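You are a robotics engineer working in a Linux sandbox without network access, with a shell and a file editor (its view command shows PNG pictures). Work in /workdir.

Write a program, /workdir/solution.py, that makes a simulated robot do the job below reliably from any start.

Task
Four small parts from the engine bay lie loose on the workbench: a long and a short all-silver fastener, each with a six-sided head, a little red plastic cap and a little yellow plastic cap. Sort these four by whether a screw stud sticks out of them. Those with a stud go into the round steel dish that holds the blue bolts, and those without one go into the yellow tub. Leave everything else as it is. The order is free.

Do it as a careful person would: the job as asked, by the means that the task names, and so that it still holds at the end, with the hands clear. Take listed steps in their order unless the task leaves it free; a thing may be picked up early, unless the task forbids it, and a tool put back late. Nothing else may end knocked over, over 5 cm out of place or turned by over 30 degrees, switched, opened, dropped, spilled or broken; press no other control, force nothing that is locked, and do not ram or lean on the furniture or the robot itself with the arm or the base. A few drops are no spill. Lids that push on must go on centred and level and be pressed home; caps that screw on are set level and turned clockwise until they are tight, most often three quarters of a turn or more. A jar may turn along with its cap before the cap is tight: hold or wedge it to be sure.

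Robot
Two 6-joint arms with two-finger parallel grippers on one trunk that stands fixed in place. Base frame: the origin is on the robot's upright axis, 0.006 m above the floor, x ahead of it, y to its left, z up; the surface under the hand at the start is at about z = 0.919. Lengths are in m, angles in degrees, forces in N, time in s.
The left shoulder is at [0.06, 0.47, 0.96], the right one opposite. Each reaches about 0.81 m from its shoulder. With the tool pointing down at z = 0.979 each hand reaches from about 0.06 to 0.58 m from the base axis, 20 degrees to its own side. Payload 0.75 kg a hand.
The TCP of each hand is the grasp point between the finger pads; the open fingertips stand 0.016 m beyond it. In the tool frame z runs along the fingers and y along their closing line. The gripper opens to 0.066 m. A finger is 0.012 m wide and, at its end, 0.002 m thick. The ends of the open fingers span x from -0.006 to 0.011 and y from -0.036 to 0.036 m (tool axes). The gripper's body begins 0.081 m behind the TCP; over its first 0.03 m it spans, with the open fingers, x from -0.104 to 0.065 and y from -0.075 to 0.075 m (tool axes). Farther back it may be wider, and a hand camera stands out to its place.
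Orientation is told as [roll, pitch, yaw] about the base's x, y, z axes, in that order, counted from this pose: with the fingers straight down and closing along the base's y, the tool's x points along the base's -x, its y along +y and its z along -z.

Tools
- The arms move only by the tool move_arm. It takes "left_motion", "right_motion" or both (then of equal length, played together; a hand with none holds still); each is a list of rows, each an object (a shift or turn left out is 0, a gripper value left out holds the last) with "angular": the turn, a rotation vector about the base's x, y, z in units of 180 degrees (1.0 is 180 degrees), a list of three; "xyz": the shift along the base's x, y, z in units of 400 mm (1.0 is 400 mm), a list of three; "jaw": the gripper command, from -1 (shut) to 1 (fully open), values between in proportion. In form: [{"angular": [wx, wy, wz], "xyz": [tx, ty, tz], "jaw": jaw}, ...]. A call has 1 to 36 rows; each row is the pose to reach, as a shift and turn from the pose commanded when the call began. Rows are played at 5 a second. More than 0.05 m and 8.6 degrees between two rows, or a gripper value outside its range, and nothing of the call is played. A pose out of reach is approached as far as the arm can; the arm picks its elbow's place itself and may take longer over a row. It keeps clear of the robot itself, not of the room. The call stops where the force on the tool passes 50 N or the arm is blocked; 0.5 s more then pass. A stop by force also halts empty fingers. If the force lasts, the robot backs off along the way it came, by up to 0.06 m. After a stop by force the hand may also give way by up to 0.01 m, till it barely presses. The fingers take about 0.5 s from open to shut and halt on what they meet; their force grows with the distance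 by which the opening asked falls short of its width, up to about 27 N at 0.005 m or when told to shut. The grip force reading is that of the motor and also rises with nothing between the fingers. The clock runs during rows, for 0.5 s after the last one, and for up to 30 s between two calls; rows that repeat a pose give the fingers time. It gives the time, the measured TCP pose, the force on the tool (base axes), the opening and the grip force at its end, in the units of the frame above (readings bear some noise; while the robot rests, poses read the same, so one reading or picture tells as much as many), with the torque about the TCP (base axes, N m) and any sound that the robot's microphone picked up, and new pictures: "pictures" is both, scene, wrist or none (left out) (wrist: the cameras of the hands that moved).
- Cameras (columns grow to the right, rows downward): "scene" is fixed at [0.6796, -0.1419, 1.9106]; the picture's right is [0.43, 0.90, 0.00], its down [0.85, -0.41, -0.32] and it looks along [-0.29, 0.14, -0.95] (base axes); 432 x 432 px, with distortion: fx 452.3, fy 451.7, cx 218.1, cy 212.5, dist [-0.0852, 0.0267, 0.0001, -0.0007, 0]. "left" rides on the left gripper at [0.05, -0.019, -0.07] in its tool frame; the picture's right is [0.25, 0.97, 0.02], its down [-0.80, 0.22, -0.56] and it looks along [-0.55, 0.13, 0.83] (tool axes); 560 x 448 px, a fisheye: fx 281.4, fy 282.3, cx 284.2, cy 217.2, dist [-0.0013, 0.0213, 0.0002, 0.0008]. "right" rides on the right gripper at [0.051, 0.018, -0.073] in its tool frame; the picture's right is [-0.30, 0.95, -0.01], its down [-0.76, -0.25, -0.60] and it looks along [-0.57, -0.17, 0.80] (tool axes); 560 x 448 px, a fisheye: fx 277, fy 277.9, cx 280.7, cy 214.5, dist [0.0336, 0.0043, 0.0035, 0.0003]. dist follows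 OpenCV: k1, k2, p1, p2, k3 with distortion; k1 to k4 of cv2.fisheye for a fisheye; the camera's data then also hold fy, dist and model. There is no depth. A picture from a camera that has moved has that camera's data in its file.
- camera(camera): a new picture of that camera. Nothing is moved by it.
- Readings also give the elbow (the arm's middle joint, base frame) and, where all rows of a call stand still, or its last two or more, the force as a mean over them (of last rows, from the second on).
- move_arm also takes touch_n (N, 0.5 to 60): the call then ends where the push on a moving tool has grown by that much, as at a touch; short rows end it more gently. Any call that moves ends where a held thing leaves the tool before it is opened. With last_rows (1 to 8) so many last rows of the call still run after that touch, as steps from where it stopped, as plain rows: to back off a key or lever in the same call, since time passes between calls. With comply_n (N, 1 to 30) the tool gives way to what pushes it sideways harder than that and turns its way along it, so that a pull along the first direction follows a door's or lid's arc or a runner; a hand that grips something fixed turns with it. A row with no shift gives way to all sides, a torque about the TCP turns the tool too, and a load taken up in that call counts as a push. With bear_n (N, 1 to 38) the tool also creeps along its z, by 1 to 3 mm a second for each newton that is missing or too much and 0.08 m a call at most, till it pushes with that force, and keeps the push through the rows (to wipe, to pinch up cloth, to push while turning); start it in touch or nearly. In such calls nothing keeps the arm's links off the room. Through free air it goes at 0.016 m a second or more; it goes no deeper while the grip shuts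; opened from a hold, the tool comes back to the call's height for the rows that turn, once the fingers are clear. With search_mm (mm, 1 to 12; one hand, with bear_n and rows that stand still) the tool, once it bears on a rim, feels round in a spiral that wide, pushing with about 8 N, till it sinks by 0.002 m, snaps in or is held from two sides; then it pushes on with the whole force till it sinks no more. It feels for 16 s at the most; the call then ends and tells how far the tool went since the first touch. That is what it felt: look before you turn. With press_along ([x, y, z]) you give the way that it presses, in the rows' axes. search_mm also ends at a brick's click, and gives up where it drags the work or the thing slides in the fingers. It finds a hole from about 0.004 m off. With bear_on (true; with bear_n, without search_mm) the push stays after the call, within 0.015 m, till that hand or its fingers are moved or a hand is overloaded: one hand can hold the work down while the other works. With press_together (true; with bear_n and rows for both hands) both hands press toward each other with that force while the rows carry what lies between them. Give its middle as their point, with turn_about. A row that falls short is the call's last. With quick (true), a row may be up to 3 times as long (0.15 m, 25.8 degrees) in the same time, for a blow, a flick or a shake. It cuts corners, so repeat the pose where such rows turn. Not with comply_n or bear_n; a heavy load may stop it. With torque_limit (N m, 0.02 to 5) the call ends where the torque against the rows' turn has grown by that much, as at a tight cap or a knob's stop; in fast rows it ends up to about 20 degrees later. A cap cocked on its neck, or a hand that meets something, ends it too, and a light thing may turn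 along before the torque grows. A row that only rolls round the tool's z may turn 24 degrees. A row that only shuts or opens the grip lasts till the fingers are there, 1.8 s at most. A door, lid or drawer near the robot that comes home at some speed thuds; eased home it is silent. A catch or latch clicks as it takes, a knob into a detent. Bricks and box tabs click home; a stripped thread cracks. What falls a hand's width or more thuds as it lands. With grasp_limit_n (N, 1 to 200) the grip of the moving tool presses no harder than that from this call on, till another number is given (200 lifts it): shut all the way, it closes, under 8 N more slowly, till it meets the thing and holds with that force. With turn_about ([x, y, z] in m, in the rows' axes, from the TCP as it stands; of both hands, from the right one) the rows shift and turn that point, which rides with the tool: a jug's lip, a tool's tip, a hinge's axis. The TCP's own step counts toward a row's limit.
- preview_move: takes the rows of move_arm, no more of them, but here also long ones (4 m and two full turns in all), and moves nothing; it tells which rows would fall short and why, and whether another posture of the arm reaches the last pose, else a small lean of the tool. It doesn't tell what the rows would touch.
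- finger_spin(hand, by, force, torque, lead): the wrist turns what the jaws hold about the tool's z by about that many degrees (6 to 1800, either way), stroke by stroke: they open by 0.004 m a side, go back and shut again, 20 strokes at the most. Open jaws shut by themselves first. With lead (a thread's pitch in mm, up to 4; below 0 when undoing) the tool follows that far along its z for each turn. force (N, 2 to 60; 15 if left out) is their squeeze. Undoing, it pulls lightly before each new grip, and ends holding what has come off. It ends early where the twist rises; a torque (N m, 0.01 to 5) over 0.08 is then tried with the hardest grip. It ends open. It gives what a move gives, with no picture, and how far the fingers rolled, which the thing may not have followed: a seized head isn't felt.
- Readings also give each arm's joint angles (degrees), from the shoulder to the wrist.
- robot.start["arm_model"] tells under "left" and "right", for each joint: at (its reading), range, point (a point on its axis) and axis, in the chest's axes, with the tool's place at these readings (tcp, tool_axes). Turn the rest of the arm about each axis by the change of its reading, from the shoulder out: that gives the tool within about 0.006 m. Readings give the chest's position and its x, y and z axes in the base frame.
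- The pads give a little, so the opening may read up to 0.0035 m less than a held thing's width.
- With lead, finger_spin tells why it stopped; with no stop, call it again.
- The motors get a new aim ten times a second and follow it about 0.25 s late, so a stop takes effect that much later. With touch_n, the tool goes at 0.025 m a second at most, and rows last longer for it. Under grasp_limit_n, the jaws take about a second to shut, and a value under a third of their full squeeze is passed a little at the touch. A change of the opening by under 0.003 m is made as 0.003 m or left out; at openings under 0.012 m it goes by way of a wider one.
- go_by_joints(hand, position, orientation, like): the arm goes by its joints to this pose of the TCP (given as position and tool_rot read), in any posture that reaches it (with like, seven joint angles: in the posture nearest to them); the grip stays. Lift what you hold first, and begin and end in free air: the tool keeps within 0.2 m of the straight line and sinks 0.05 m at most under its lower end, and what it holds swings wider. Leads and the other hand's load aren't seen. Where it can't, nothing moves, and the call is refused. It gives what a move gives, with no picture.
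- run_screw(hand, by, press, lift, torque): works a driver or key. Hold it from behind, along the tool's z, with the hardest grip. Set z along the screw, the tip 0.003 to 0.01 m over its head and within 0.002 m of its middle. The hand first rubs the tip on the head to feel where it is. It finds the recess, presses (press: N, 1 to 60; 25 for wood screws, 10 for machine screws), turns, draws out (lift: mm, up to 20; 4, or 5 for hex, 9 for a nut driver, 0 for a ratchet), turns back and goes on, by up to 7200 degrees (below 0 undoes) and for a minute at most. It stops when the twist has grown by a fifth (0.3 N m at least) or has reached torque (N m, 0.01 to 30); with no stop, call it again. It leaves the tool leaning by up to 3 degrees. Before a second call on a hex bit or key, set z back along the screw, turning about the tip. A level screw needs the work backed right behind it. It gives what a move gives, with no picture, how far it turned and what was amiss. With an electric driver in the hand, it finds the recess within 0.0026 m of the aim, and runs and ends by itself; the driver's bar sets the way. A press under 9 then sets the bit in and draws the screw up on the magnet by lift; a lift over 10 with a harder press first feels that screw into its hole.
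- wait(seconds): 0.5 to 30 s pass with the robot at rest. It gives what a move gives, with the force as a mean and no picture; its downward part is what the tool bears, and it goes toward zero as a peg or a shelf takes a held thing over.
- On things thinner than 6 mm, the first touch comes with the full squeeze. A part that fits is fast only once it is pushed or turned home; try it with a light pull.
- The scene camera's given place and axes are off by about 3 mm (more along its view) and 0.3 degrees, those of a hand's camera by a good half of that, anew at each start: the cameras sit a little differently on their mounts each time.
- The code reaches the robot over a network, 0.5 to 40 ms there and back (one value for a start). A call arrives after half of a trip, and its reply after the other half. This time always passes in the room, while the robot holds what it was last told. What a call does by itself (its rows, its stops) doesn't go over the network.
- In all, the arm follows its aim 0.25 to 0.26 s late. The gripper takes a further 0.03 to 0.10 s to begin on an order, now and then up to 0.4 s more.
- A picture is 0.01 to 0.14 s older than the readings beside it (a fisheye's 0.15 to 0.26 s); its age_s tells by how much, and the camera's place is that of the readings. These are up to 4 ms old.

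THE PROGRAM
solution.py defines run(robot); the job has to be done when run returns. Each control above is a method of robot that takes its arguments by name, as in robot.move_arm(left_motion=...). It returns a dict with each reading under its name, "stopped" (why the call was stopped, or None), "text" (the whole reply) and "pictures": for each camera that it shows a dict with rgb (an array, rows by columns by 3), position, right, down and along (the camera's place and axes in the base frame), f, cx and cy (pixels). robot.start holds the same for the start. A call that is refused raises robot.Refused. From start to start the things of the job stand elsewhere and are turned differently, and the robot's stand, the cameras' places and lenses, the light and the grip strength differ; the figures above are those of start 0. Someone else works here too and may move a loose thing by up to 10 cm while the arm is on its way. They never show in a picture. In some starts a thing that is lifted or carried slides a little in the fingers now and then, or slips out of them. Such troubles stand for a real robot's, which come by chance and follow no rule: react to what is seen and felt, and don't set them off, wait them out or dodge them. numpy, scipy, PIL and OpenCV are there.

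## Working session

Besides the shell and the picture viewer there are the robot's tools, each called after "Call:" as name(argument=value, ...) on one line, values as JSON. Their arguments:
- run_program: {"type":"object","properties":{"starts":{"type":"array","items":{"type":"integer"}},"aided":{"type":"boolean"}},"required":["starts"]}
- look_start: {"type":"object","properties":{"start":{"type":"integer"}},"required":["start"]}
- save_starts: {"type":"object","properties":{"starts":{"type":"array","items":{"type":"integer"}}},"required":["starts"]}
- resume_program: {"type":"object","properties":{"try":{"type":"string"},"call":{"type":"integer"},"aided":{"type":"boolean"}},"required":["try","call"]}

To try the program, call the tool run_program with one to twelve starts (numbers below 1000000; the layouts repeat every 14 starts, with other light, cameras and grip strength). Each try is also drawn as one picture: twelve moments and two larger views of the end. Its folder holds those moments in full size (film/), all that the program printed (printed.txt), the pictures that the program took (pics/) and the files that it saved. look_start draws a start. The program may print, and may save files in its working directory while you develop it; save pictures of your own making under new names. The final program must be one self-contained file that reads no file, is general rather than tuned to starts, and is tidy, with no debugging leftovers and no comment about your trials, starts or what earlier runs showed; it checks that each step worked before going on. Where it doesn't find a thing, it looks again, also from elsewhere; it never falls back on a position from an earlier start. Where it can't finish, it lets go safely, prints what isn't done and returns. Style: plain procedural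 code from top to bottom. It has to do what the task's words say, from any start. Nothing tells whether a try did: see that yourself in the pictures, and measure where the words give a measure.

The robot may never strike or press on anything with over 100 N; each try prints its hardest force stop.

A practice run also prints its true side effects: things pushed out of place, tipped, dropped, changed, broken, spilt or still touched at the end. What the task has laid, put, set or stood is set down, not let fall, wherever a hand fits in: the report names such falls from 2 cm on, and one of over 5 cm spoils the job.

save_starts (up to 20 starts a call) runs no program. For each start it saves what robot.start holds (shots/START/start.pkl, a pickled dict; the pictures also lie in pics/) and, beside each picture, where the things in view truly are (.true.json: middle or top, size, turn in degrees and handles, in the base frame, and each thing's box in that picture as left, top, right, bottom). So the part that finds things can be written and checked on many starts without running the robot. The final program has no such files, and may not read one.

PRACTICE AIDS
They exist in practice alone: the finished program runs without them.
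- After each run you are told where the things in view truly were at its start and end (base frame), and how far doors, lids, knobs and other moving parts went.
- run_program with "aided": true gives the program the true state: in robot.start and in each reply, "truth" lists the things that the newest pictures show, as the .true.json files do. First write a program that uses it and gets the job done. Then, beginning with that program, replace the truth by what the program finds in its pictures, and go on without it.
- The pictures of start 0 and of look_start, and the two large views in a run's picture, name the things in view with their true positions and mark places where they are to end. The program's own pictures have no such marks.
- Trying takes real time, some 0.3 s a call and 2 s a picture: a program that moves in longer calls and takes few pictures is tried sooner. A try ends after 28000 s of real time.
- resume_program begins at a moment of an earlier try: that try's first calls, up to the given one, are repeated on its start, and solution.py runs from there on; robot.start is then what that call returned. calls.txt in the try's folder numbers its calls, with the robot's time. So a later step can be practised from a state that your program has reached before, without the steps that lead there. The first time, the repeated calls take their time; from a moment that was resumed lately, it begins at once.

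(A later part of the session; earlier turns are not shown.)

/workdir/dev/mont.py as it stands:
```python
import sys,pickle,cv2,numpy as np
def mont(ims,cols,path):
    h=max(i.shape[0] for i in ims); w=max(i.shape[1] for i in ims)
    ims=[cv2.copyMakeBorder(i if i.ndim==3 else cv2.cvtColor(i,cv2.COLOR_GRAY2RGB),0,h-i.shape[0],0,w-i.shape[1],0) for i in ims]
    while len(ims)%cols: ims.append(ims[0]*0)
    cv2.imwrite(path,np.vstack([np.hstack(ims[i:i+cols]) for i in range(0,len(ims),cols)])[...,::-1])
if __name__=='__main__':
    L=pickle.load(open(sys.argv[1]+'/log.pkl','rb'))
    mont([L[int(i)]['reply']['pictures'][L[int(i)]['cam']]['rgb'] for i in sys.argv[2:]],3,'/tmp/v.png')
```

View /tmp/v.png

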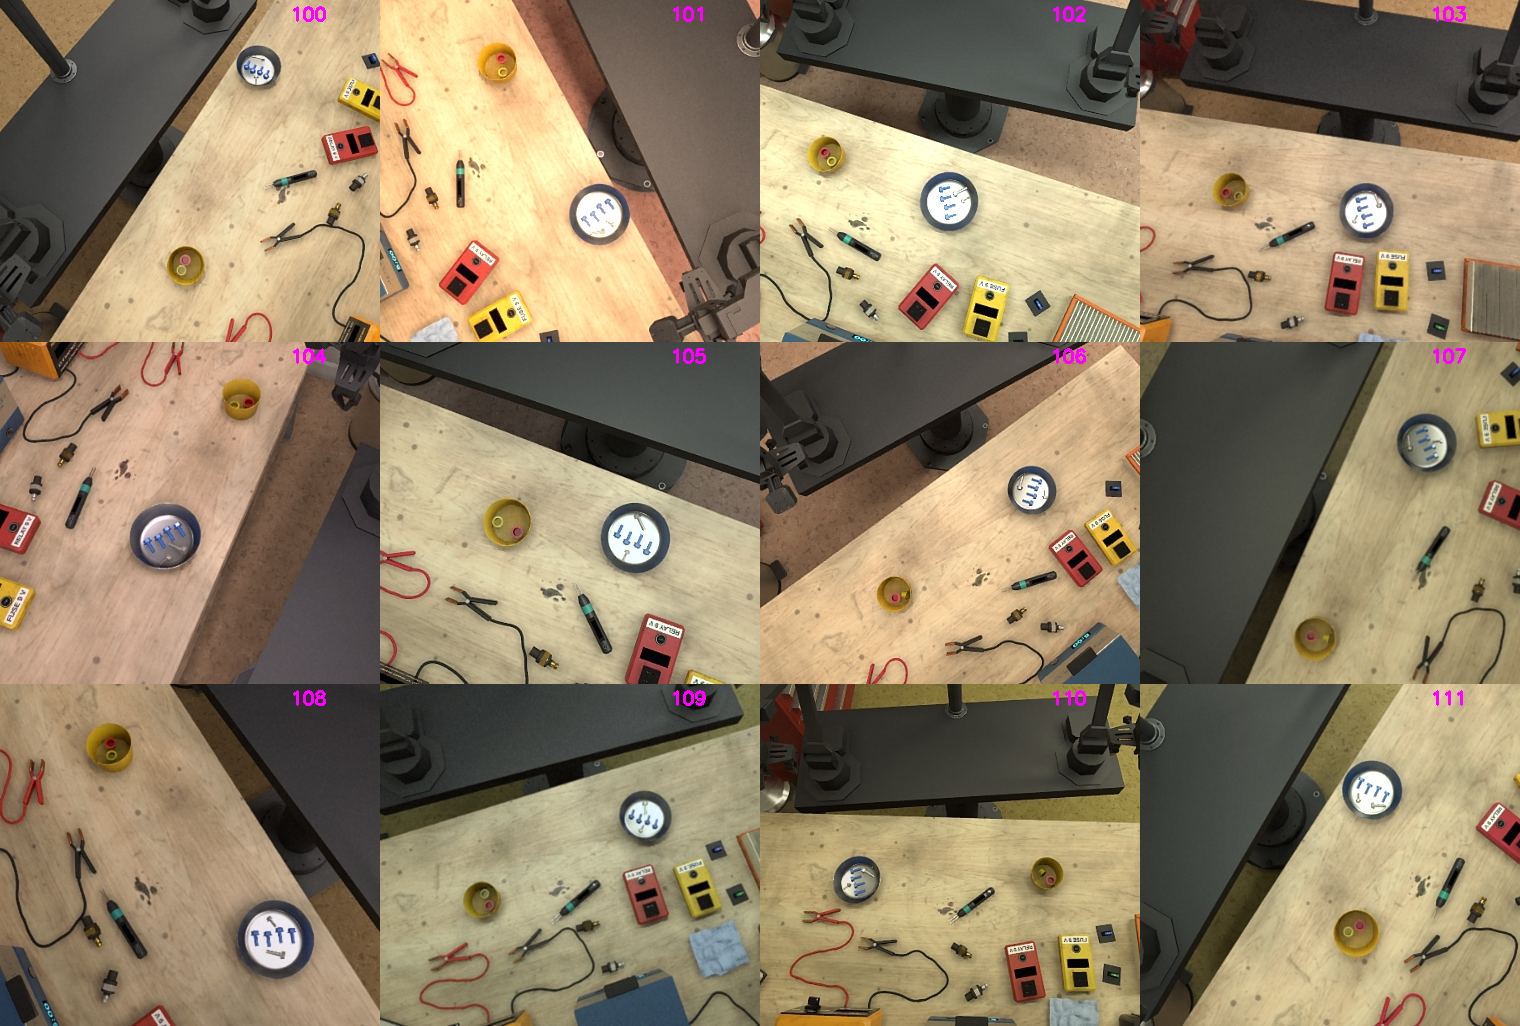

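Call:
run_program(starts=[112,113,14000,14001,28008,42005,56006,70004,84012,98013,140007,280009])

```text
start 112: the program ran to its end; ended at 295 s after 196 calls; force stops 0; side effects: none; picture: runs/019_start112/film.png
truly, at the start (base frame, m): long flange bolt middle [0.37, 0.033, 0.926], turned 169.0 degrees; steel bolt dish middle [0.532, -0.192, 0.938], turned 70.0 degrees; flange bolt middle [0.426, -0.174, 0.924], turned -126.0 degrees; red blanking cap middle [0.508, -0.072, 0.927], turned 155.0 degrees; yellow bolt tub middle [0.449, 0.266, 0.948], turned -120.0 degrees; yellow blanking cap middle [0.401, 0.107, 0.926], turned 98.0 degrees; blue wing bolt middle [0.497, -0.181, 0.931], turned 70.0 degrees; blue wing bolt middle [0.519, -0.193, 0.931], turned 70.0 degrees; blue wing bolt middle [0.543, -0.198, 0.931], turned 70.0 degrees; blue wing bolt middle [0.564, -0.21, 0.931], turned 70.0 degrees; brake fluid test pen middle [0.619, 0.029, 0.93], turned -89.0 degrees; relay tester key middle [0.629, 0.224, 0.951], slid to -0.0 (shut 0.0, open 0.002)
truly, at the end (base frame, m): long flange bolt middle [0.533, -0.158, 0.931], turned -167.0 degrees; steel bolt dish middle [0.532, -0.192, 0.938], turned 70.0 degrees; flange bolt middle [0.512, -0.229, 0.929], turned -90.0 degrees; red blanking cap middle [0.457, 0.261, 0.932], turned -180.0 degrees; yellow bolt tub middle [0.449, 0.266, 0.948], turned -120.0 degrees; yellow blanking cap middle [0.434, 0.284, 0.931], turned 99.0 degrees
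truly, parts that move: relay tester key slides from 0 (shut) to 2 (open) mm: -0 at the start, -0 to -0 on the way, -0 at the end; fuse tester key slides from 0 (shut) to 2 (open) mm: -0 at the start, -0 to -0 on the way, -0 at the end; test pen key slides from 0 (shut) to 2 (open) mm: -0 at the start, -0 to -0 on the way, -0 at the end
Both caps are in the tub.
Both bolts are in the dish.

start 113: the program ran to its end; ended at 287 s after 182 calls; force stops 0; side effects: none; picture: runs/019_start113/film.png
truly, at the start (base frame, m): long flange bolt middle [0.447, -0.103, 0.818], turned 17.0 degrees; steel bolt dish middle [0.351, 0.053, 0.827], turned 66.0 degrees; flange bolt middle [0.493, -0.042, 0.816], turned 173.0 degrees; red blanking cap middle [0.365, -0.147, 0.819], turned -142.0 degrees; yellow bolt tub middle [0.491, -0.189, 0.838], turned 59.0 degrees; yellow blanking cap middle [0.366, -0.103, 0.818], turned 41.0 degrees; blue wing bolt middle [0.324, 0.063, 0.822], turned 66.0 degrees; blue wing bolt middle [0.341, 0.052, 0.822], turned 66.0 degrees; blue wing bolt middle [0.36, 0.048, 0.822], turned 66.0 degrees; blue wing bolt middle [0.376, 0.037, 0.822], turned 66.0 degrees; red charger clamp middle [0.475, -0.372, 0.82], turned -96.0 degrees; black charger clamp middle [0.589, -0.21, 0.82], turned -93.0 degrees; relay tester key middle [0.593, 0.129, 0.84], slid to -0.0 (shut 0.0, open 0.001); brake fluid test pen middle [0.59, -0.033, 0.821], turned -89.0 degrees; red charger lead middle [0.621, -0.357, 0.817]; relay tester middle [0.623, 0.13, 0.83], turned -87.0 degrees
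truly, at the end (base frame, m): 
truly, parts that move: relay tester key slides from 0 (shut) to 1 (open) mm: -0 at the start, -0 to -0 on the way, -0 at the end; test pen key slides from 0 (shut) to 1 (open) mm: -0 at the start, -0 to -0 on the way, -0 at the end; fuse tester key slides from 0 (shut) to 1 (open) mm: -0 at the start, -0 to -0 on the way, -0 at the end
Both caps are in the tub.
Both bolts are in the dish.

start 14000: the program ran to its end; ended at 385 s after 245 calls; force stops 0; side effects: none; picture: runs/019_start14000/film.png
truly, at the start (base frame, m): long flange bolt middle [0.37, 0.033, 0.926], turned 169.0 degrees; steel bolt dish middle [0.532, -0.192, 0.938], turned 70.0 degrees; flange bolt middle [0.426, -0.174, 0.924], turned -126.0 degrees; red blanking cap middle [0.508, -0.072, 0.927], turned 155.0 degrees; yellow bolt tub middle [0.449, 0.266, 0.948], turned -120.0 degrees; yellow blanking cap middle [0.401, 0.107, 0.926], turned 98.0 degrees; blue wing bolt middle [0.497, -0.181, 0.931], turned 70.0 degrees; blue wing bolt middle [0.519, -0.193, 0.931], turned 70.0 degrees; blue wing bolt middle [0.543, -0.198, 0.931], turned 70.0 degrees; blue wing bolt middle [0.564, -0.21, 0.931], turned 70.0 degrees; relay tester key middle [0.629, 0.224, 0.951], slid to -0.0 (shut 0.0, open 0.002); brake fluid test pen middle [0.619, 0.029, 0.93], turned -89.0 degrees
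truly, at the end (base frame, m): long flange bolt middle [0.529, -0.16, 0.931], turned -157.0 degrees; steel bolt dish middle [0.532, -0.192, 0.938], turned 70.0 degrees; flange bolt middle [0.512, -0.229, 0.929], turned -90.0 degrees; red blanking cap middle [0.455, 0.257, 0.932], turned 168.0 degrees; yellow bolt tub middle [0.449, 0.266, 0.948], turned -120.0 degrees; yellow blanking cap middle [0.434, 0.274, 0.931], turned 127.0 degrees; blue wing bolt middle [0.497, -0.181, 0.931], turned 70.0 degrees
truly, parts that move: relay tester key slides from 0 (shut) to 2 (open) mm: -0 at the start, -0 to -0 on the way, -0 at the end; bench vice jaw slides from 0 (shut) to 86 (open) mm: 0 at the start, 0 to 0 on the way, 0 at the end; fuse tester key slides from 0 (shut) to 2 (open) mm: -0 at the start, -0 to -0 on the way, -0 at the end; test pen key slides from 0 (shut) to 2 (open) mm: -0 at the start, -0 to -0 on the way, -0 at the end; left workbench drawer slides from 0 (shut) to 608 (open) mm: 0 at the start, 0 to 0 on the way, 0 at the end
Both caps are in the tub.
Both bolts are in the dish.

start 14001: the program ran to its end; ended at 338 s after 212 calls; force stops 0; side effects: none; picture: runs/019_start14001/film.png
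truly, at the start (base frame, m): long flange bolt middle [0.447, -0.103, 0.818], turned 17.0 degrees; steel bolt dish middle [0.351, 0.053, 0.827], turned 66.0 degrees; flange bolt middle [0.493, -0.042, 0.816], turned 173.0 degrees; red blanking cap middle [0.365, -0.147, 0.819], turned -142.0 degrees; yellow bolt tub middle [0.491, -0.189, 0.838], turned 59.0 degrees; yellow blanking cap middle [0.366, -0.103, 0.818], turned 41.0 degrees; blue wing bolt middle [0.324, 0.063, 0.822], turned 66.0 degrees; blue wing bolt middle [0.341, 0.052, 0.822], turned 66.0 degrees; blue wing bolt middle [0.36, 0.048, 0.822], turned 66.0 degrees; blue wing bolt middle [0.376, 0.037, 0.822], turned 66.0 degrees; red charger clamp middle [0.476, -0.373, 0.82], turned -93.0 degrees; black charger clamp middle [0.589, -0.21, 0.82], turned -93.0 degrees; relay tester key middle [0.593, 0.129, 0.84], slid to -0.0 (shut 0.0, open 0.001); brake fluid test pen middle [0.59, -0.033, 0.821], turned -89.0 degrees; relay tester middle [0.623, 0.13, 0.83], turned -87.0 degrees; red charger lead middle [0.62, -0.356, 0.817]
truly, at the end (base frame, m): 
truly, parts that move: relay tester key slides from 0 (shut) to 1 (open) mm: -0 at the start, -0 to -0 on the way, -0 at the end; charger dial turns from -60 (shut) to 60 (open) degrees: -60 at the start, -60 to -60 on the way, -60 at the end; test pen key slides from 0 (shut) to 1 (open) mm: -0 at the start, -0 to -0 on the way, -0 at the end; fuse tester key slides from 0 (shut) to 1 (open) mm: -0 at the start, -0 to -0 on the way, -0 at the end
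Both caps are in the tub.
Both bolts are in the dish.

start 28008: the program ran to its end; ended at 339 s after 248 calls; force stops 0; side effects: none; picture: runs/019_start28008/film.png
truly, at the start (base frame, m): long flange bolt middle [0.464, -0.117, 0.937], turned 15.0 degrees; steel bolt dish middle [0.552, 0.048, 0.947], turned -141.0 degrees; flange bolt middle [0.704, -0.199, 0.935], turned 21.0 degrees; red blanking cap middle [0.474, -0.272, 0.938], turned -23.0 degrees; yellow bolt tub middle [0.609, -0.437, 0.957], turned -69.0 degrees; yellow blanking cap middle [0.553, -0.259, 0.937], turned 110.0 degrees; new air filter middle [0.685, 0.46, 0.962], turned -85.0 degrees
truly, at the end (base frame, m): long flange bolt middle [0.519, 0.045, 0.941], turned 113.0 degrees; steel bolt dish middle [0.552, 0.048, 0.947], turned -141.0 degrees; flange bolt middle [0.55, 0.017, 0.939], turned 45.0 degrees; red blanking cap middle [0.624, -0.454, 0.942], turned -94.0 degrees; yellow bolt tub middle [0.609, -0.437, 0.957], turned -69.0 degrees; yellow blanking cap middle [0.623, -0.423, 0.941], turned 117.0 degrees
truly, parts that move: relay tester key slides from 0 (shut) to 2 (open) mm: -0 at the start, -0 to -0 on the way, -0 at the end; fuse tester key slides from 0 (shut) to 2 (open) mm: -0 at the start, -0 to -0 on the way, -0 at the end; middle workbench drawer slides from 0 (shut) to 610 (open) mm: 0 at the start, 0 to 0 on the way, 0 at the end; charger dial turns from -60 (shut) to 60 (open) degrees: -60 at the start, -60 to -60 on the way, -60 at the end; test pen key slides from 0 (shut) to 2 (open) mm: -0 at the start, -0 to -0 on the way, -0 at the end
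Both caps are in the tub.
Both bolts are in the dish.

start 42005: the program ran to its end; ended at 419 s after 281 calls; force stops 0; side effects: none; picture: runs/019_start42005/film.png
truly, at the start (base frame, m): long flange bolt middle [0.509, -0.042, 0.922], turned 59.0 degrees; steel bolt dish middle [0.527, 0.133, 0.933], turned 119.0 degrees; flange bolt middle [0.644, -0.184, 0.92], turned 8.0 degrees; red blanking cap middle [0.338, -0.191, 0.923], turned 165.0 degrees; yellow bolt tub middle [0.542, -0.248, 0.943], turned 170.0 degrees; yellow blanking cap middle [0.375, -0.093, 0.922], turned 41.0 degrees; blue wing bolt middle [0.495, 0.114, 0.926], turned 119.0 degrees; brake fluid test pen middle [0.635, -0.07, 0.925], turned -55.0 degrees; new blue fifteen amp fuse middle [0.647, 0.345, 0.931], turned -76.0 degrees; blue wing bolt middle [0.519, 0.122, 0.926], turned 119.0 degrees; fifteen amp spare fuse holder middle [0.647, 0.345, 0.921], turned -76.0 degrees; new air filter middle [0.686, 0.535, 0.946], turned 92.0 degrees
truly, at the end (base frame, m): long flange bolt middle [0.492, 0.157, 0.926], turned -147.0 degrees; steel bolt dish middle [0.527, 0.133, 0.933], turned 119.0 degrees; flange bolt middle [0.532, 0.176, 0.924], turned 112.0 degrees; red blanking cap middle [0.559, -0.25, 0.927], turned 145.0 degrees; yellow bolt tub middle [0.542, -0.248, 0.943], turned 170.0 degrees; yellow blanking cap middle [0.54, -0.231, 0.926], turned 102.0 degrees
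truly, parts that move: fuse tester key slides from 0 (shut) to 2 (open) mm: -0 at the start, -0 to -0 on the way, -0 at the end; relay tester key slides from 0 (shut) to 2 (open) mm: -0 at the start, -0 to -0 on the way, -0 at the end; test pen key slides from 0 (shut) to 2 (open) mm: -0 at the start, -0 to -0 on the way, -0 at the end; middle workbench drawer slides from 0 (shut) to 602 (open) mm: 0 at the start, 0 to 0 on the way, 0 at the end; bath start key slides from 0 (shut) to 2 (open) mm: -0 at the start, -0 to -0 on the way, -0 at the end
Both caps are in the tub.
Both bolts are in the dish.

start 56006: the program ran to its end; ended at 266 s after 197 calls; force stops 0; side effects: none; picture: runs/019_start56006/film.png
truly, at the start (base frame, m): long flange bolt middle [0.522, -0.315, 0.93], turned -26.0 degrees; steel bolt dish middle [0.459, -0.1, 0.941], turned 151.0 degrees; flange bolt middle [0.667, -0.336, 0.928], turned -67.0 degrees; red blanking cap middle [0.394, -0.261, 0.931], turned 95.0 degrees; yellow bolt tub middle [0.473, -0.494, 0.951], turned 55.0 degrees; yellow blanking cap middle [0.613, -0.317, 0.93], turned -3.0 degrees; blue wing bolt middle [0.443, -0.133, 0.934], turned 151.0 degrees; blue wing bolt middle [0.458, -0.114, 0.934], turned 151.0 degrees; new air filter middle [0.672, 0.461, 0.955], turned -85.0 degrees; blue wing bolt middle [0.466, -0.09, 0.934], turned 151.0 degrees; new blue fifteen amp fuse middle [0.647, 0.303, 0.939], turned -125.0 degrees
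truly, at the end (base frame, m): long flange bolt middle [0.423, -0.077, 0.934], turned 83.0 degrees; steel bolt dish middle [0.459, -0.1, 0.941], turned 151.0 degrees; flange bolt middle [0.488, -0.129, 0.932], turned 87.0 degrees; red blanking cap middle [0.493, -0.496, 0.935], turned 68.0 degrees; yellow bolt tub middle [0.473, -0.494, 0.951], turned 55.0 degrees; yellow blanking cap middle [0.448, -0.495, 0.934], turned -18.0 degrees
truly, parts that move: middle workbench drawer slides from 0 (shut) to 610 (open) mm: 0 at the start, 0 to 0 on the way, 0 at the end; relay tester key slides from 0 (shut) to 2 (open) mm: -0 at the start, -0 to -0 on the way, -0 at the end; fuse tester key slides from 0 (shut) to 2 (open) mm: -0 at the start, -0 to -0 on the way, -0 at the end; test pen key slides from 0 (shut) to 2 (open) mm: -0 at the start, -0 to -0 on the way, -0 at the end; charger dial turns from -60 (shut) to 60 (open) degrees: -60 at the start, -60 to -60 on the way, -60 at the end
Both caps are in the tub.
Both bolts are in the dish.

start 70004: the program ran to its end; ended at 368 s after 259 calls; force stops 0; side effects: none; picture: runs/019_start70004/film.png
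truly, at the start (base frame, m): long flange bolt middle [0.399, 0.052, 0.94], turned 178.0 degrees; steel bolt dish middle [0.536, 0.091, 0.951], turned 119.0 degrees; flange bolt middle [0.519, -0.1, 0.938], turned 138.0 degrees; red blanking cap middle [0.396, -0.259, 0.942], turned 172.0 degrees; yellow bolt tub middle [0.49, -0.263, 0.961], turned -23.0 degrees; yellow blanking cap middle [0.611, -0.049, 0.941], turned 55.0 degrees; blue wing bolt middle [0.504, 0.071, 0.945], turned 119.0 degrees; blue wing bolt middle [0.528, 0.079, 0.945], turned 119.0 degrees; blue wing bolt middle [0.548, 0.095, 0.945], turned 119.0 degrees; blue wing bolt middle [0.572, 0.104, 0.945], turned 119.0 degrees
truly, at the end (base frame, m): long flange bolt middle [0.519, 0.127, 0.945], turned 153.0 degrees; steel bolt dish middle [0.536, 0.091, 0.951], turned 119.0 degrees; flange bolt middle [0.493, 0.107, 0.944], turned 162.0 degrees; red blanking cap middle [0.47, -0.261, 0.946], turned 128.0 degrees; yellow bolt tub middle [0.49, -0.263, 0.961], turned -23.0 degrees; yellow blanking cap middle [0.5, -0.254, 0.945], turned 92.0 degrees
truly, parts that move: relay tester key slides from 0 (shut) to 2 (open) mm: -0 at the start, -0 to -0 on the way, -0 at the end; fuse tester key slides from 0 (shut) to 2 (open) mm: -0 at the start, -0 to -0 on the way, -0 at the end; test pen key slides from 0 (shut) to 2 (open) mm: -0 at the start, -0 to -0 on the way, -0 at the end; middle workbench drawer slides from 0 (shut) to 607 (open) mm: 0 at the start, 0 to 0 on the way, 0 at the end
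Both caps are in the tub.
Both bolts are in the dish.

start 84012: the program ran to its end; ended at 375 s after 242 calls; force stops 0; side effects: none; picture: runs/019_start84012/film.png
truly, at the start (base frame, m): long flange bolt middle [0.453, 0.085, 0.923], turned 81.0 degrees; steel bolt dish middle [0.476, -0.327, 0.935], turned 107.0 degrees; flange bolt middle [0.343, -0.07, 0.922], turned 121.0 degrees; red blanking cap middle [0.402, -0.173, 0.925], turned -16.0 degrees; yellow bolt tub middle [0.5, 0.238, 0.947], turned -170.0 degrees; yellow blanking cap middle [0.428, -0.129, 0.924], turned 39.0 degrees; blue wing bolt middle [0.443, -0.339, 0.928], turned 107.0 degrees; blue wing bolt middle [0.466, -0.336, 0.928], turned 107.0 degrees; blue wing bolt middle [0.487, -0.325, 0.928], turned 107.0 degrees; blue wing bolt middle [0.51, -0.323, 0.928], turned 107.0 degrees; brake fluid test pen middle [0.572, 0.01, 0.927], turned -58.0 degrees; new blue fifteen amp fuse middle [0.676, 0.395, 0.933], turned -87.0 degrees
truly, at the end (base frame, m): long flange bolt middle [0.467, -0.293, 0.928], turned 11.0 degrees; steel bolt dish middle [0.476, -0.327, 0.935], turned 107.0 degrees; flange bolt middle [0.482, -0.369, 0.926], turned -56.0 degrees; red blanking cap middle [0.497, 0.258, 0.929], turned -32.0 degrees; yellow bolt tub middle [0.5, 0.238, 0.947], turned -170.0 degrees; yellow blanking cap middle [0.49, 0.235, 0.931], turned 136.0 degrees; blue wing bolt middle [0.443, -0.339, 0.928], turned 107.0 degrees; blue wing bolt middle [0.466, -0.336, 0.928], turned 107.0 degrees; blue wing bolt middle [0.487, -0.325, 0.928], turned 107.0 degrees; blue wing bolt middle [0.51, -0.323, 0.928], turned 107.0 degrees; red charger clamp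 middle [0.573, -0.433, 0.925], turned -93.0 degrees
truly, parts that move: middle workbench drawer slides from 0 (shut) to 606 (open) mm: 0 at the start, 0 to 0 on the way, 0 at the end; charger dial turns from -60 (shut) to 60 (open) degrees: -60 at the start, -60 to -60 on the way, -60 at the end; fuse tester key slides from 0 (shut) to 2 (open) mm: -0 at the start, -0 to -0 on the way, -0 at the end; relay tester key slides from 0 (shut) to 2 (open) mm: -0 at the start, -0 to -0 on the way, -0 at the end; left workbench drawer slides from 0 (shut) to 606 (open) mm: 0 at the start, 0 to 0 on the way, 0 at the end; test pen key slides from 0 (shut) to 2 (open) mm: -0 at the start, -0 to -0 on the way, -0 at the end
Both caps are in the tub.
Both bolts are in the dish.

start 98013: the program ran to its end; ended at 368 s after 230 calls; force stops 0; side effects: none; picture: runs/019_start98013/film.png
truly, at the start (base frame, m): long flange bolt middle [0.525, 0.106, 0.892], turned -52.0 degrees; steel bolt dish middle [0.384, 0.137, 0.904], turned -87.0 degrees; flange bolt middle [0.578, -0.044, 0.891], turned 35.0 degrees; red blanking cap middle [0.404, 0.027, 0.894], turned 71.0 degrees; yellow bolt tub middle [0.508, -0.165, 0.917], turned 63.0 degrees; yellow blanking cap middle [0.513, 0.007, 0.893], turned -71.0 degrees; blue wing bolt middle [0.349, 0.141, 0.897], turned -87.0 degrees; blue wing bolt middle [0.373, 0.138, 0.897], turned -87.0 degrees; blue wing bolt middle [0.396, 0.144, 0.897], turned -87.0 degrees; blue wing bolt middle [0.419, 0.141, 0.897], turned -87.0 degrees; test pen key middle [0.648, 0.084, 0.907], slid to -0.0 (shut 0.0, open 0.002); brake fluid test pen middle [0.649, 0.021, 0.896], turned -89.0 degrees
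truly, at the end (base frame, m): long flange bolt middle [0.408, 0.114, 0.897], turned 29.0 degrees; steel bolt dish middle [0.384, 0.137, 0.904], turned -87.0 degrees; flange bolt middle [0.352, 0.115, 0.895], turned 167.0 degrees; red blanking cap middle [0.518, -0.16, 0.898], turned 33.0 degrees; yellow bolt tub middle [0.508, -0.165, 0.917], turned 63.0 degrees; yellow blanking cap middle [0.491, -0.182, 0.897], turned -92.0 degrees; bench vice jaw middle [0.281, -0.829, 0.958], slid to 0.0 (shut 0.0, open 0.082); bench vice screw bar middle [0.204, -0.824, 0.934], turned to 0.0 degrees (shut 0.0, open 200.0); blue wing bolt middle [0.349, 0.141, 0.897], turned -87.0 degrees; blue wing bolt middle [0.373, 0.138, 0.897], turned -87.0 degrees; blue wing bolt middle [0.396, 0.144, 0.897], turned -87.0 degrees; blue wing bolt middle [0.419, 0.141, 0.897], turned -87.0 degrees
truly, parts that move: test pen key slides from 0 (shut) to 2 (open) mm: -0 at the start, -0 to -0 on the way, -0 at the end; bench vice jaw slides from 0 (shut) to 82 (open) mm: 0 at the start, 0 to 0 on the way, 0 at the end; bench vice screw bar turns from 0 (shut) to 200 (open) degrees: 0 at the start, 0 to 0 on the way, 0 at the end; relay tester key slides from 0 (shut) to 2 (open) mm: -0 at the start, -0 to -0 on the way, -0 at the end; middle workbench drawer slides from 0 (shut) to 582 (open) mm: 0 at the start, 0 to 0 on the way, 0 at the end; fuse tester key slides from 0 (shut) to 2 (open) mm: -0 at the start, -0 to -0 on the way, -0 at the end
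Both caps are in the tub.
Both bolts are in the dish.

start 140007: the program ran to its end; ended at 301 s after 184 calls; force stops 0; side effects: none; picture: runs/019_start140007/film.png
truly, at the start (base frame, m): long flange bolt middle [0.461, -0.079, 0.821], turned -27.0 degrees; steel bolt dish middle [0.37, 0.09, 0.83], turned 172.0 degrees; flange bolt middle [0.347, -0.055, 0.819], turned 4.0 degrees; red blanking cap middle [0.278, -0.082, 0.822], turned 64.0 degrees; yellow bolt tub middle [0.421, -0.145, 0.841], turned 23.0 degrees; yellow blanking cap middle [0.523, -0.014, 0.821], turned 101.0 degrees; blue wing bolt middle [0.373, 0.1, 0.825], turned 172.0 degrees; blue wing bolt middle [0.367, 0.058, 0.825], turned 172.0 degrees; blue wing bolt middle [0.374, 0.079, 0.825], turned 172.0 degrees; blue wing bolt middle [0.379, 0.121, 0.825], turned 172.0 degrees; relay tester key middle [0.529, 0.191, 0.844], slid to -0.0 (shut 0.0, open 0.001); black charger clamp middle [0.584, -0.164, 0.823], turned -92.0 degrees; brake fluid test pen middle [0.534, 0.058, 0.824], turned -134.0 degrees; test pen key middle [0.575, 0.1, 0.834], slid to -0.0 (shut 0.0, open 0.001); relay tester middle [0.559, 0.191, 0.833], turned -90.0 degrees; red charger clamp middle [0.56, -0.345, 0.823], turned -69.0 degrees
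truly, at the end (base frame, m): long flange bolt middle [0.341, 0.105, 0.825], turned 36.0 degrees; steel bolt dish middle [0.37, 0.09, 0.83], turned 172.0 degrees; flange bolt middle [0.406, 0.083, 0.823], turned -8.0 degrees; red blanking cap middle [0.405, -0.156, 0.826], turned 34.0 degrees; yellow bolt tub middle [0.421, -0.145, 0.841], turned 23.0 degrees; yellow blanking cap middle [0.423, -0.124, 0.825], turned 125.0 degrees; bench vice jaw middle [0.204, -0.789, 0.882], slid to 0.0 (shut 0.0, open 0.076); bench vice screw bar middle [0.132, -0.786, 0.859], turned to 0.0 degrees (shut 0.0, open 200.0); car battery middle [0.585, -0.575, 0.92], turned -142.0 degrees; red charger clamp middle [0.56, -0.345, 0.823], turned -69.0 degrees; blue wing bolt middle [0.379, 0.121, 0.825], turned 172.0 degrees
truly, parts that move: relay tester key slides from 0 (shut) to 1 (open) mm: -0 at the start, -0 to -0 on the way, -0 at the end; test pen key slides from 0 (shut) to 1 (open) mm: -0 at the start, -0 to -0 on the way, -0 at the end; bench vice jaw slides from 0 (shut) to 76 (open) mm: 0 at the start, 0 to 0 on the way, 0 at the end; bench vice screw bar turns from 0 (shut) to 200 (open) degrees: 0 at the start, 0 to 0 on the way, 0 at the end
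Both caps are in the tub.
Both bolts are in the dish.

start 280009: the program ran to its end; ended at 343 s after 221 calls; force stops 0; side effects: none; picture: runs/019_start280009/film.png
truly, at the start (base frame, m): long flange bolt middle [0.356, 0.032, 0.815], turned 48.0 degrees; steel bolt dish middle [0.357, 0.253, 0.825], turned -133.0 degrees; flange bolt middle [0.369, -0.136, 0.814], turned 45.0 degrees; red blanking cap middle [0.289, -0.046, 0.816], turned -14.0 degrees; yellow bolt tub middle [0.314, -0.204, 0.836], turned 55.0 degrees; yellow blanking cap middle [0.419, -0.072, 0.815], turned 37.0 degrees; blue wing bolt middle [0.38, 0.233, 0.819], turned -133.0 degrees; blue wing bolt middle [0.368, 0.25, 0.819], turned -133.0 degrees; blue wing bolt middle [0.35, 0.261, 0.819], turned -133.0 degrees; blue wing bolt middle [0.338, 0.278, 0.819], turned -133.0 degrees; test pen key middle [0.469, 0.097, 0.828], slid to -0.0 (shut 0.0, open 0.001); red charger clamp middle [0.527, -0.292, 0.817], turned -123.0 degrees; brake fluid test pen middle [0.46, 0.043, 0.818], turned -100.0 degrees; black charger clamp middle [0.54, -0.155, 0.817], turned -89.0 degrees; relay tester key middle [0.548, 0.205, 0.837], slid to -0.0 (shut 0.0, open 0.001); fuse tester key middle [0.476, 0.344, 0.837], slid to -0.0 (shut 0.0, open 0.001)
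truly, at the end (base frame, m): long flange bolt middle [0.331, 0.239, 0.819], turned 131.0 degrees; steel bolt dish middle [0.357, 0.253, 0.825], turned -133.0 degrees; flange bolt middle [0.371, 0.278, 0.818], turned -130.0 degrees; red blanking cap middle [0.313, -0.225, 0.82], turned 12.0 degrees; yellow bolt tub middle [0.314, -0.204, 0.836], turned 54.0 degrees; yellow blanking cap middle [0.319, -0.183, 0.819], turned 67.0 degrees; blue wing bolt middle [0.338, 0.278, 0.819], turned -133.0 degrees; blue wing bolt middle [0.35, 0.261, 0.819], turned -133.0 degrees; new blue fifteen amp fuse middle [0.471, 0.485, 0.824], turned -112.0 degrees; fifteen amp spare fuse holder middle [0.471, 0.485, 0.815], turned -112.0 degrees; blue wing bolt middle [0.368, 0.25, 0.819], turned -133.0 degrees; bench vice jaw middle [0.204, -0.781, 0.875], slid to 0.0 (shut 0.0, open 0.075); fuse tester key middle [0.476, 0.344, 0.837], slid to -0.0 (shut 0.0, open 0.001); blue wing bolt middle [0.38, 0.233, 0.819], turned -133.0 degrees; bench vice screw bar middle [0.134, -0.782, 0.853], turned to 0.0 degrees (shut 0.0, open 200.0); fuse tester middle [0.502, 0.358, 0.828], turned -61.0 degrees
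truly, parts that move: test pen key slides from 0 (shut) to 1 (open) mm: -0 at the start, -0 to -0 on the way, -0 at the end; relay tester key slides from 0 (shut) to 1 (open) mm: -0 at the start, -0 to -0 on the way, -0 at the end; fuse tester key slides from 0 (shut) to 1 (open) mm: -0 at the start, -0 to -0 on the way, -0 at the end; bench vice jaw slides from 0 (shut) to 75 (open) mm: 0 at the start, 0 to 0 on the way, 0 at the end; bath start key slides from 0 (shut) to 1 (open) mm: -0 at the start, -0 to -0 on the way, -0 at the end; bench vice screw bar turns from 0 (shut) to 200 (open) degrees: 0 at the start, 0 to 0 on the way, 0 at the end
Both caps are in the tub.
Both bolts are in the dish.
```

```bash
cd /workdir && sed -n '14,24p' runs/019_start113/calls.txt | cut -c1-260; python3 - <<'E'
import sys,glob,cv2,numpy as np,json; sys.path.insert(0,'/workdir/dev')
from mont import mont
ims=[]
num=lambda p:int(p.split('/')[-1].split('_')[0])
for s in (113,14001):
    r=f'/workdir/runs/019_start{s}'
    sc=cv2.imread(sorted(glob.glob(r+'/pics/*_scene.png'),key=num)[-1])[...,::-1]
    ims.append(cv2.resize(sc[180:370,70:310],(560,448),interpolation=cv2.INTER_CUBIC))
    h=[p for p in sorted(glob.glob(r+'/pics/*.png'),key=num) if 'scene' not in p]
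    ims.append(cv2.imread(h[-1])[...,::-1].copy())
mont(ims,2,'/tmp/v.png')
E
```

```text
14 42.5 s camera
15 46.8 s wait
16 46.8 s camera
17 49.4 s move_arm
18 50.1 s move_arm
19 50.9 s move_arm
20 51.6 s move_arm
21 52.3 s move_arm
22 53.0 s move_arm
23 54.2 s move_arm
24 54.9 s move_arm
```

View /tmp/v.png

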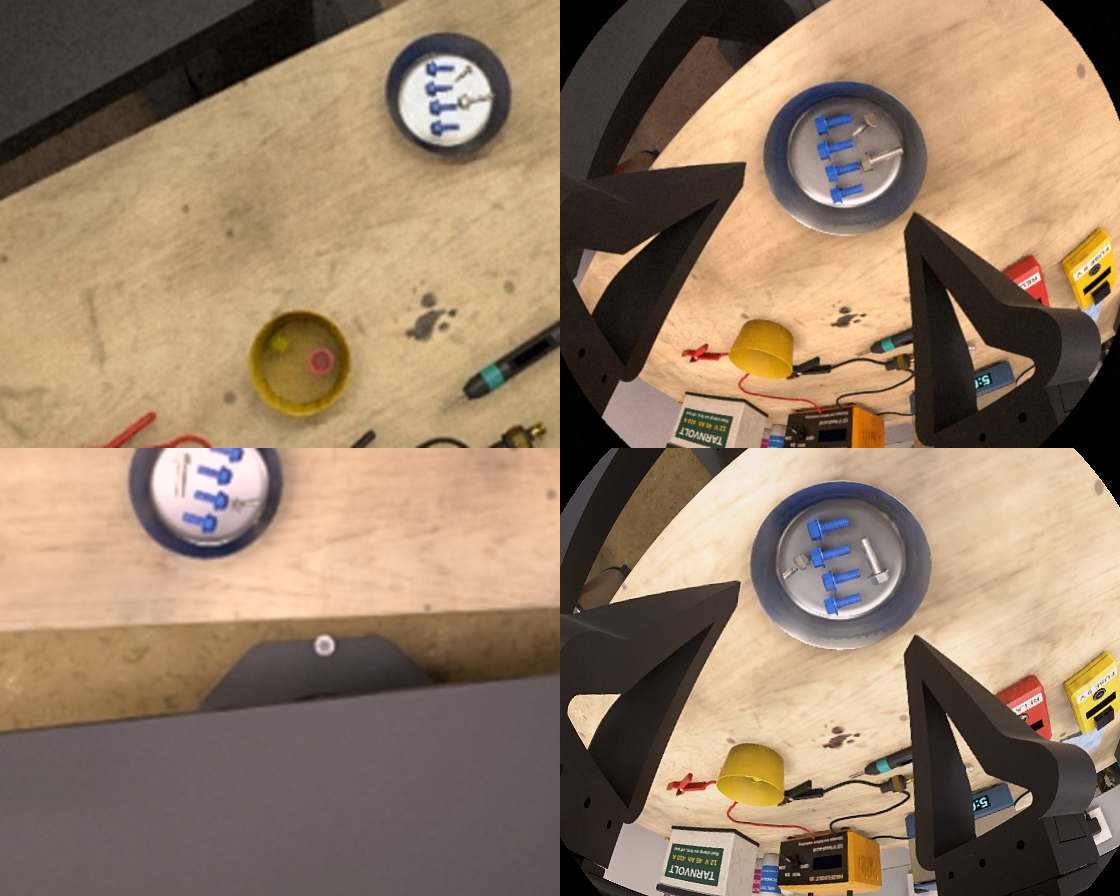

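```bash
cd /workdir && python3 - <<'E'
import glob,cv2
num=lambda p:int(p.split('/')[-1].split('_')[0])
sc=cv2.imread(sorted(glob.glob('/workdir/runs/019_start14001/pics/*_scene.png'),key=num)[-1])
cv2.imwrite('/tmp/v.png',cv2.resize(sc[:290],None,fx=2,fy=2,interpolation=cv2.INTER_CUBIC))
E
md5sum solution.py runs/018_start100/solution.py runs/019_start280009/solution.py; grep -n -i "trial\|debug\|start [0-9]\|truth\|TODO" solution.py; grep -n "print(" solution.py
```

```text
2b2ba2f2f5bf85cf22c15f7700368261  solution.py
2b2ba2f2f5bf85cf22c15f7700368261  runs/018_start100/solution.py
2b2ba2f2f5bf85cf22c15f7700368261  runs/019_start280009/solution.py
1309:            print(f"The {GOAL[kind]} was not found.")
1329:        print("Not done: the bench was not found, so nothing is sorted.")
1334:            print(f"Not done: {missing} of the 2 {kind}s not seen to arrive in the {name}.")
1336:            print(f"Both {kind}s are in the {name}.")
```

View /tmp/v.png

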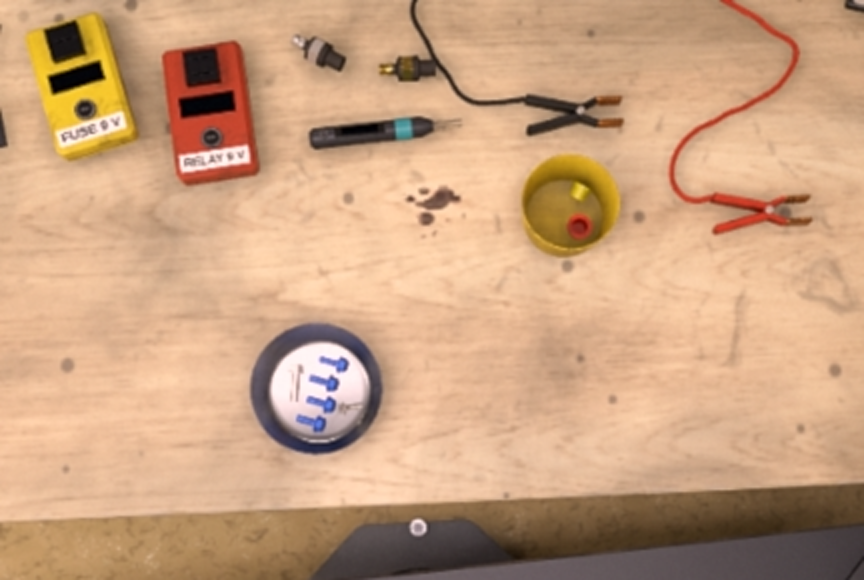

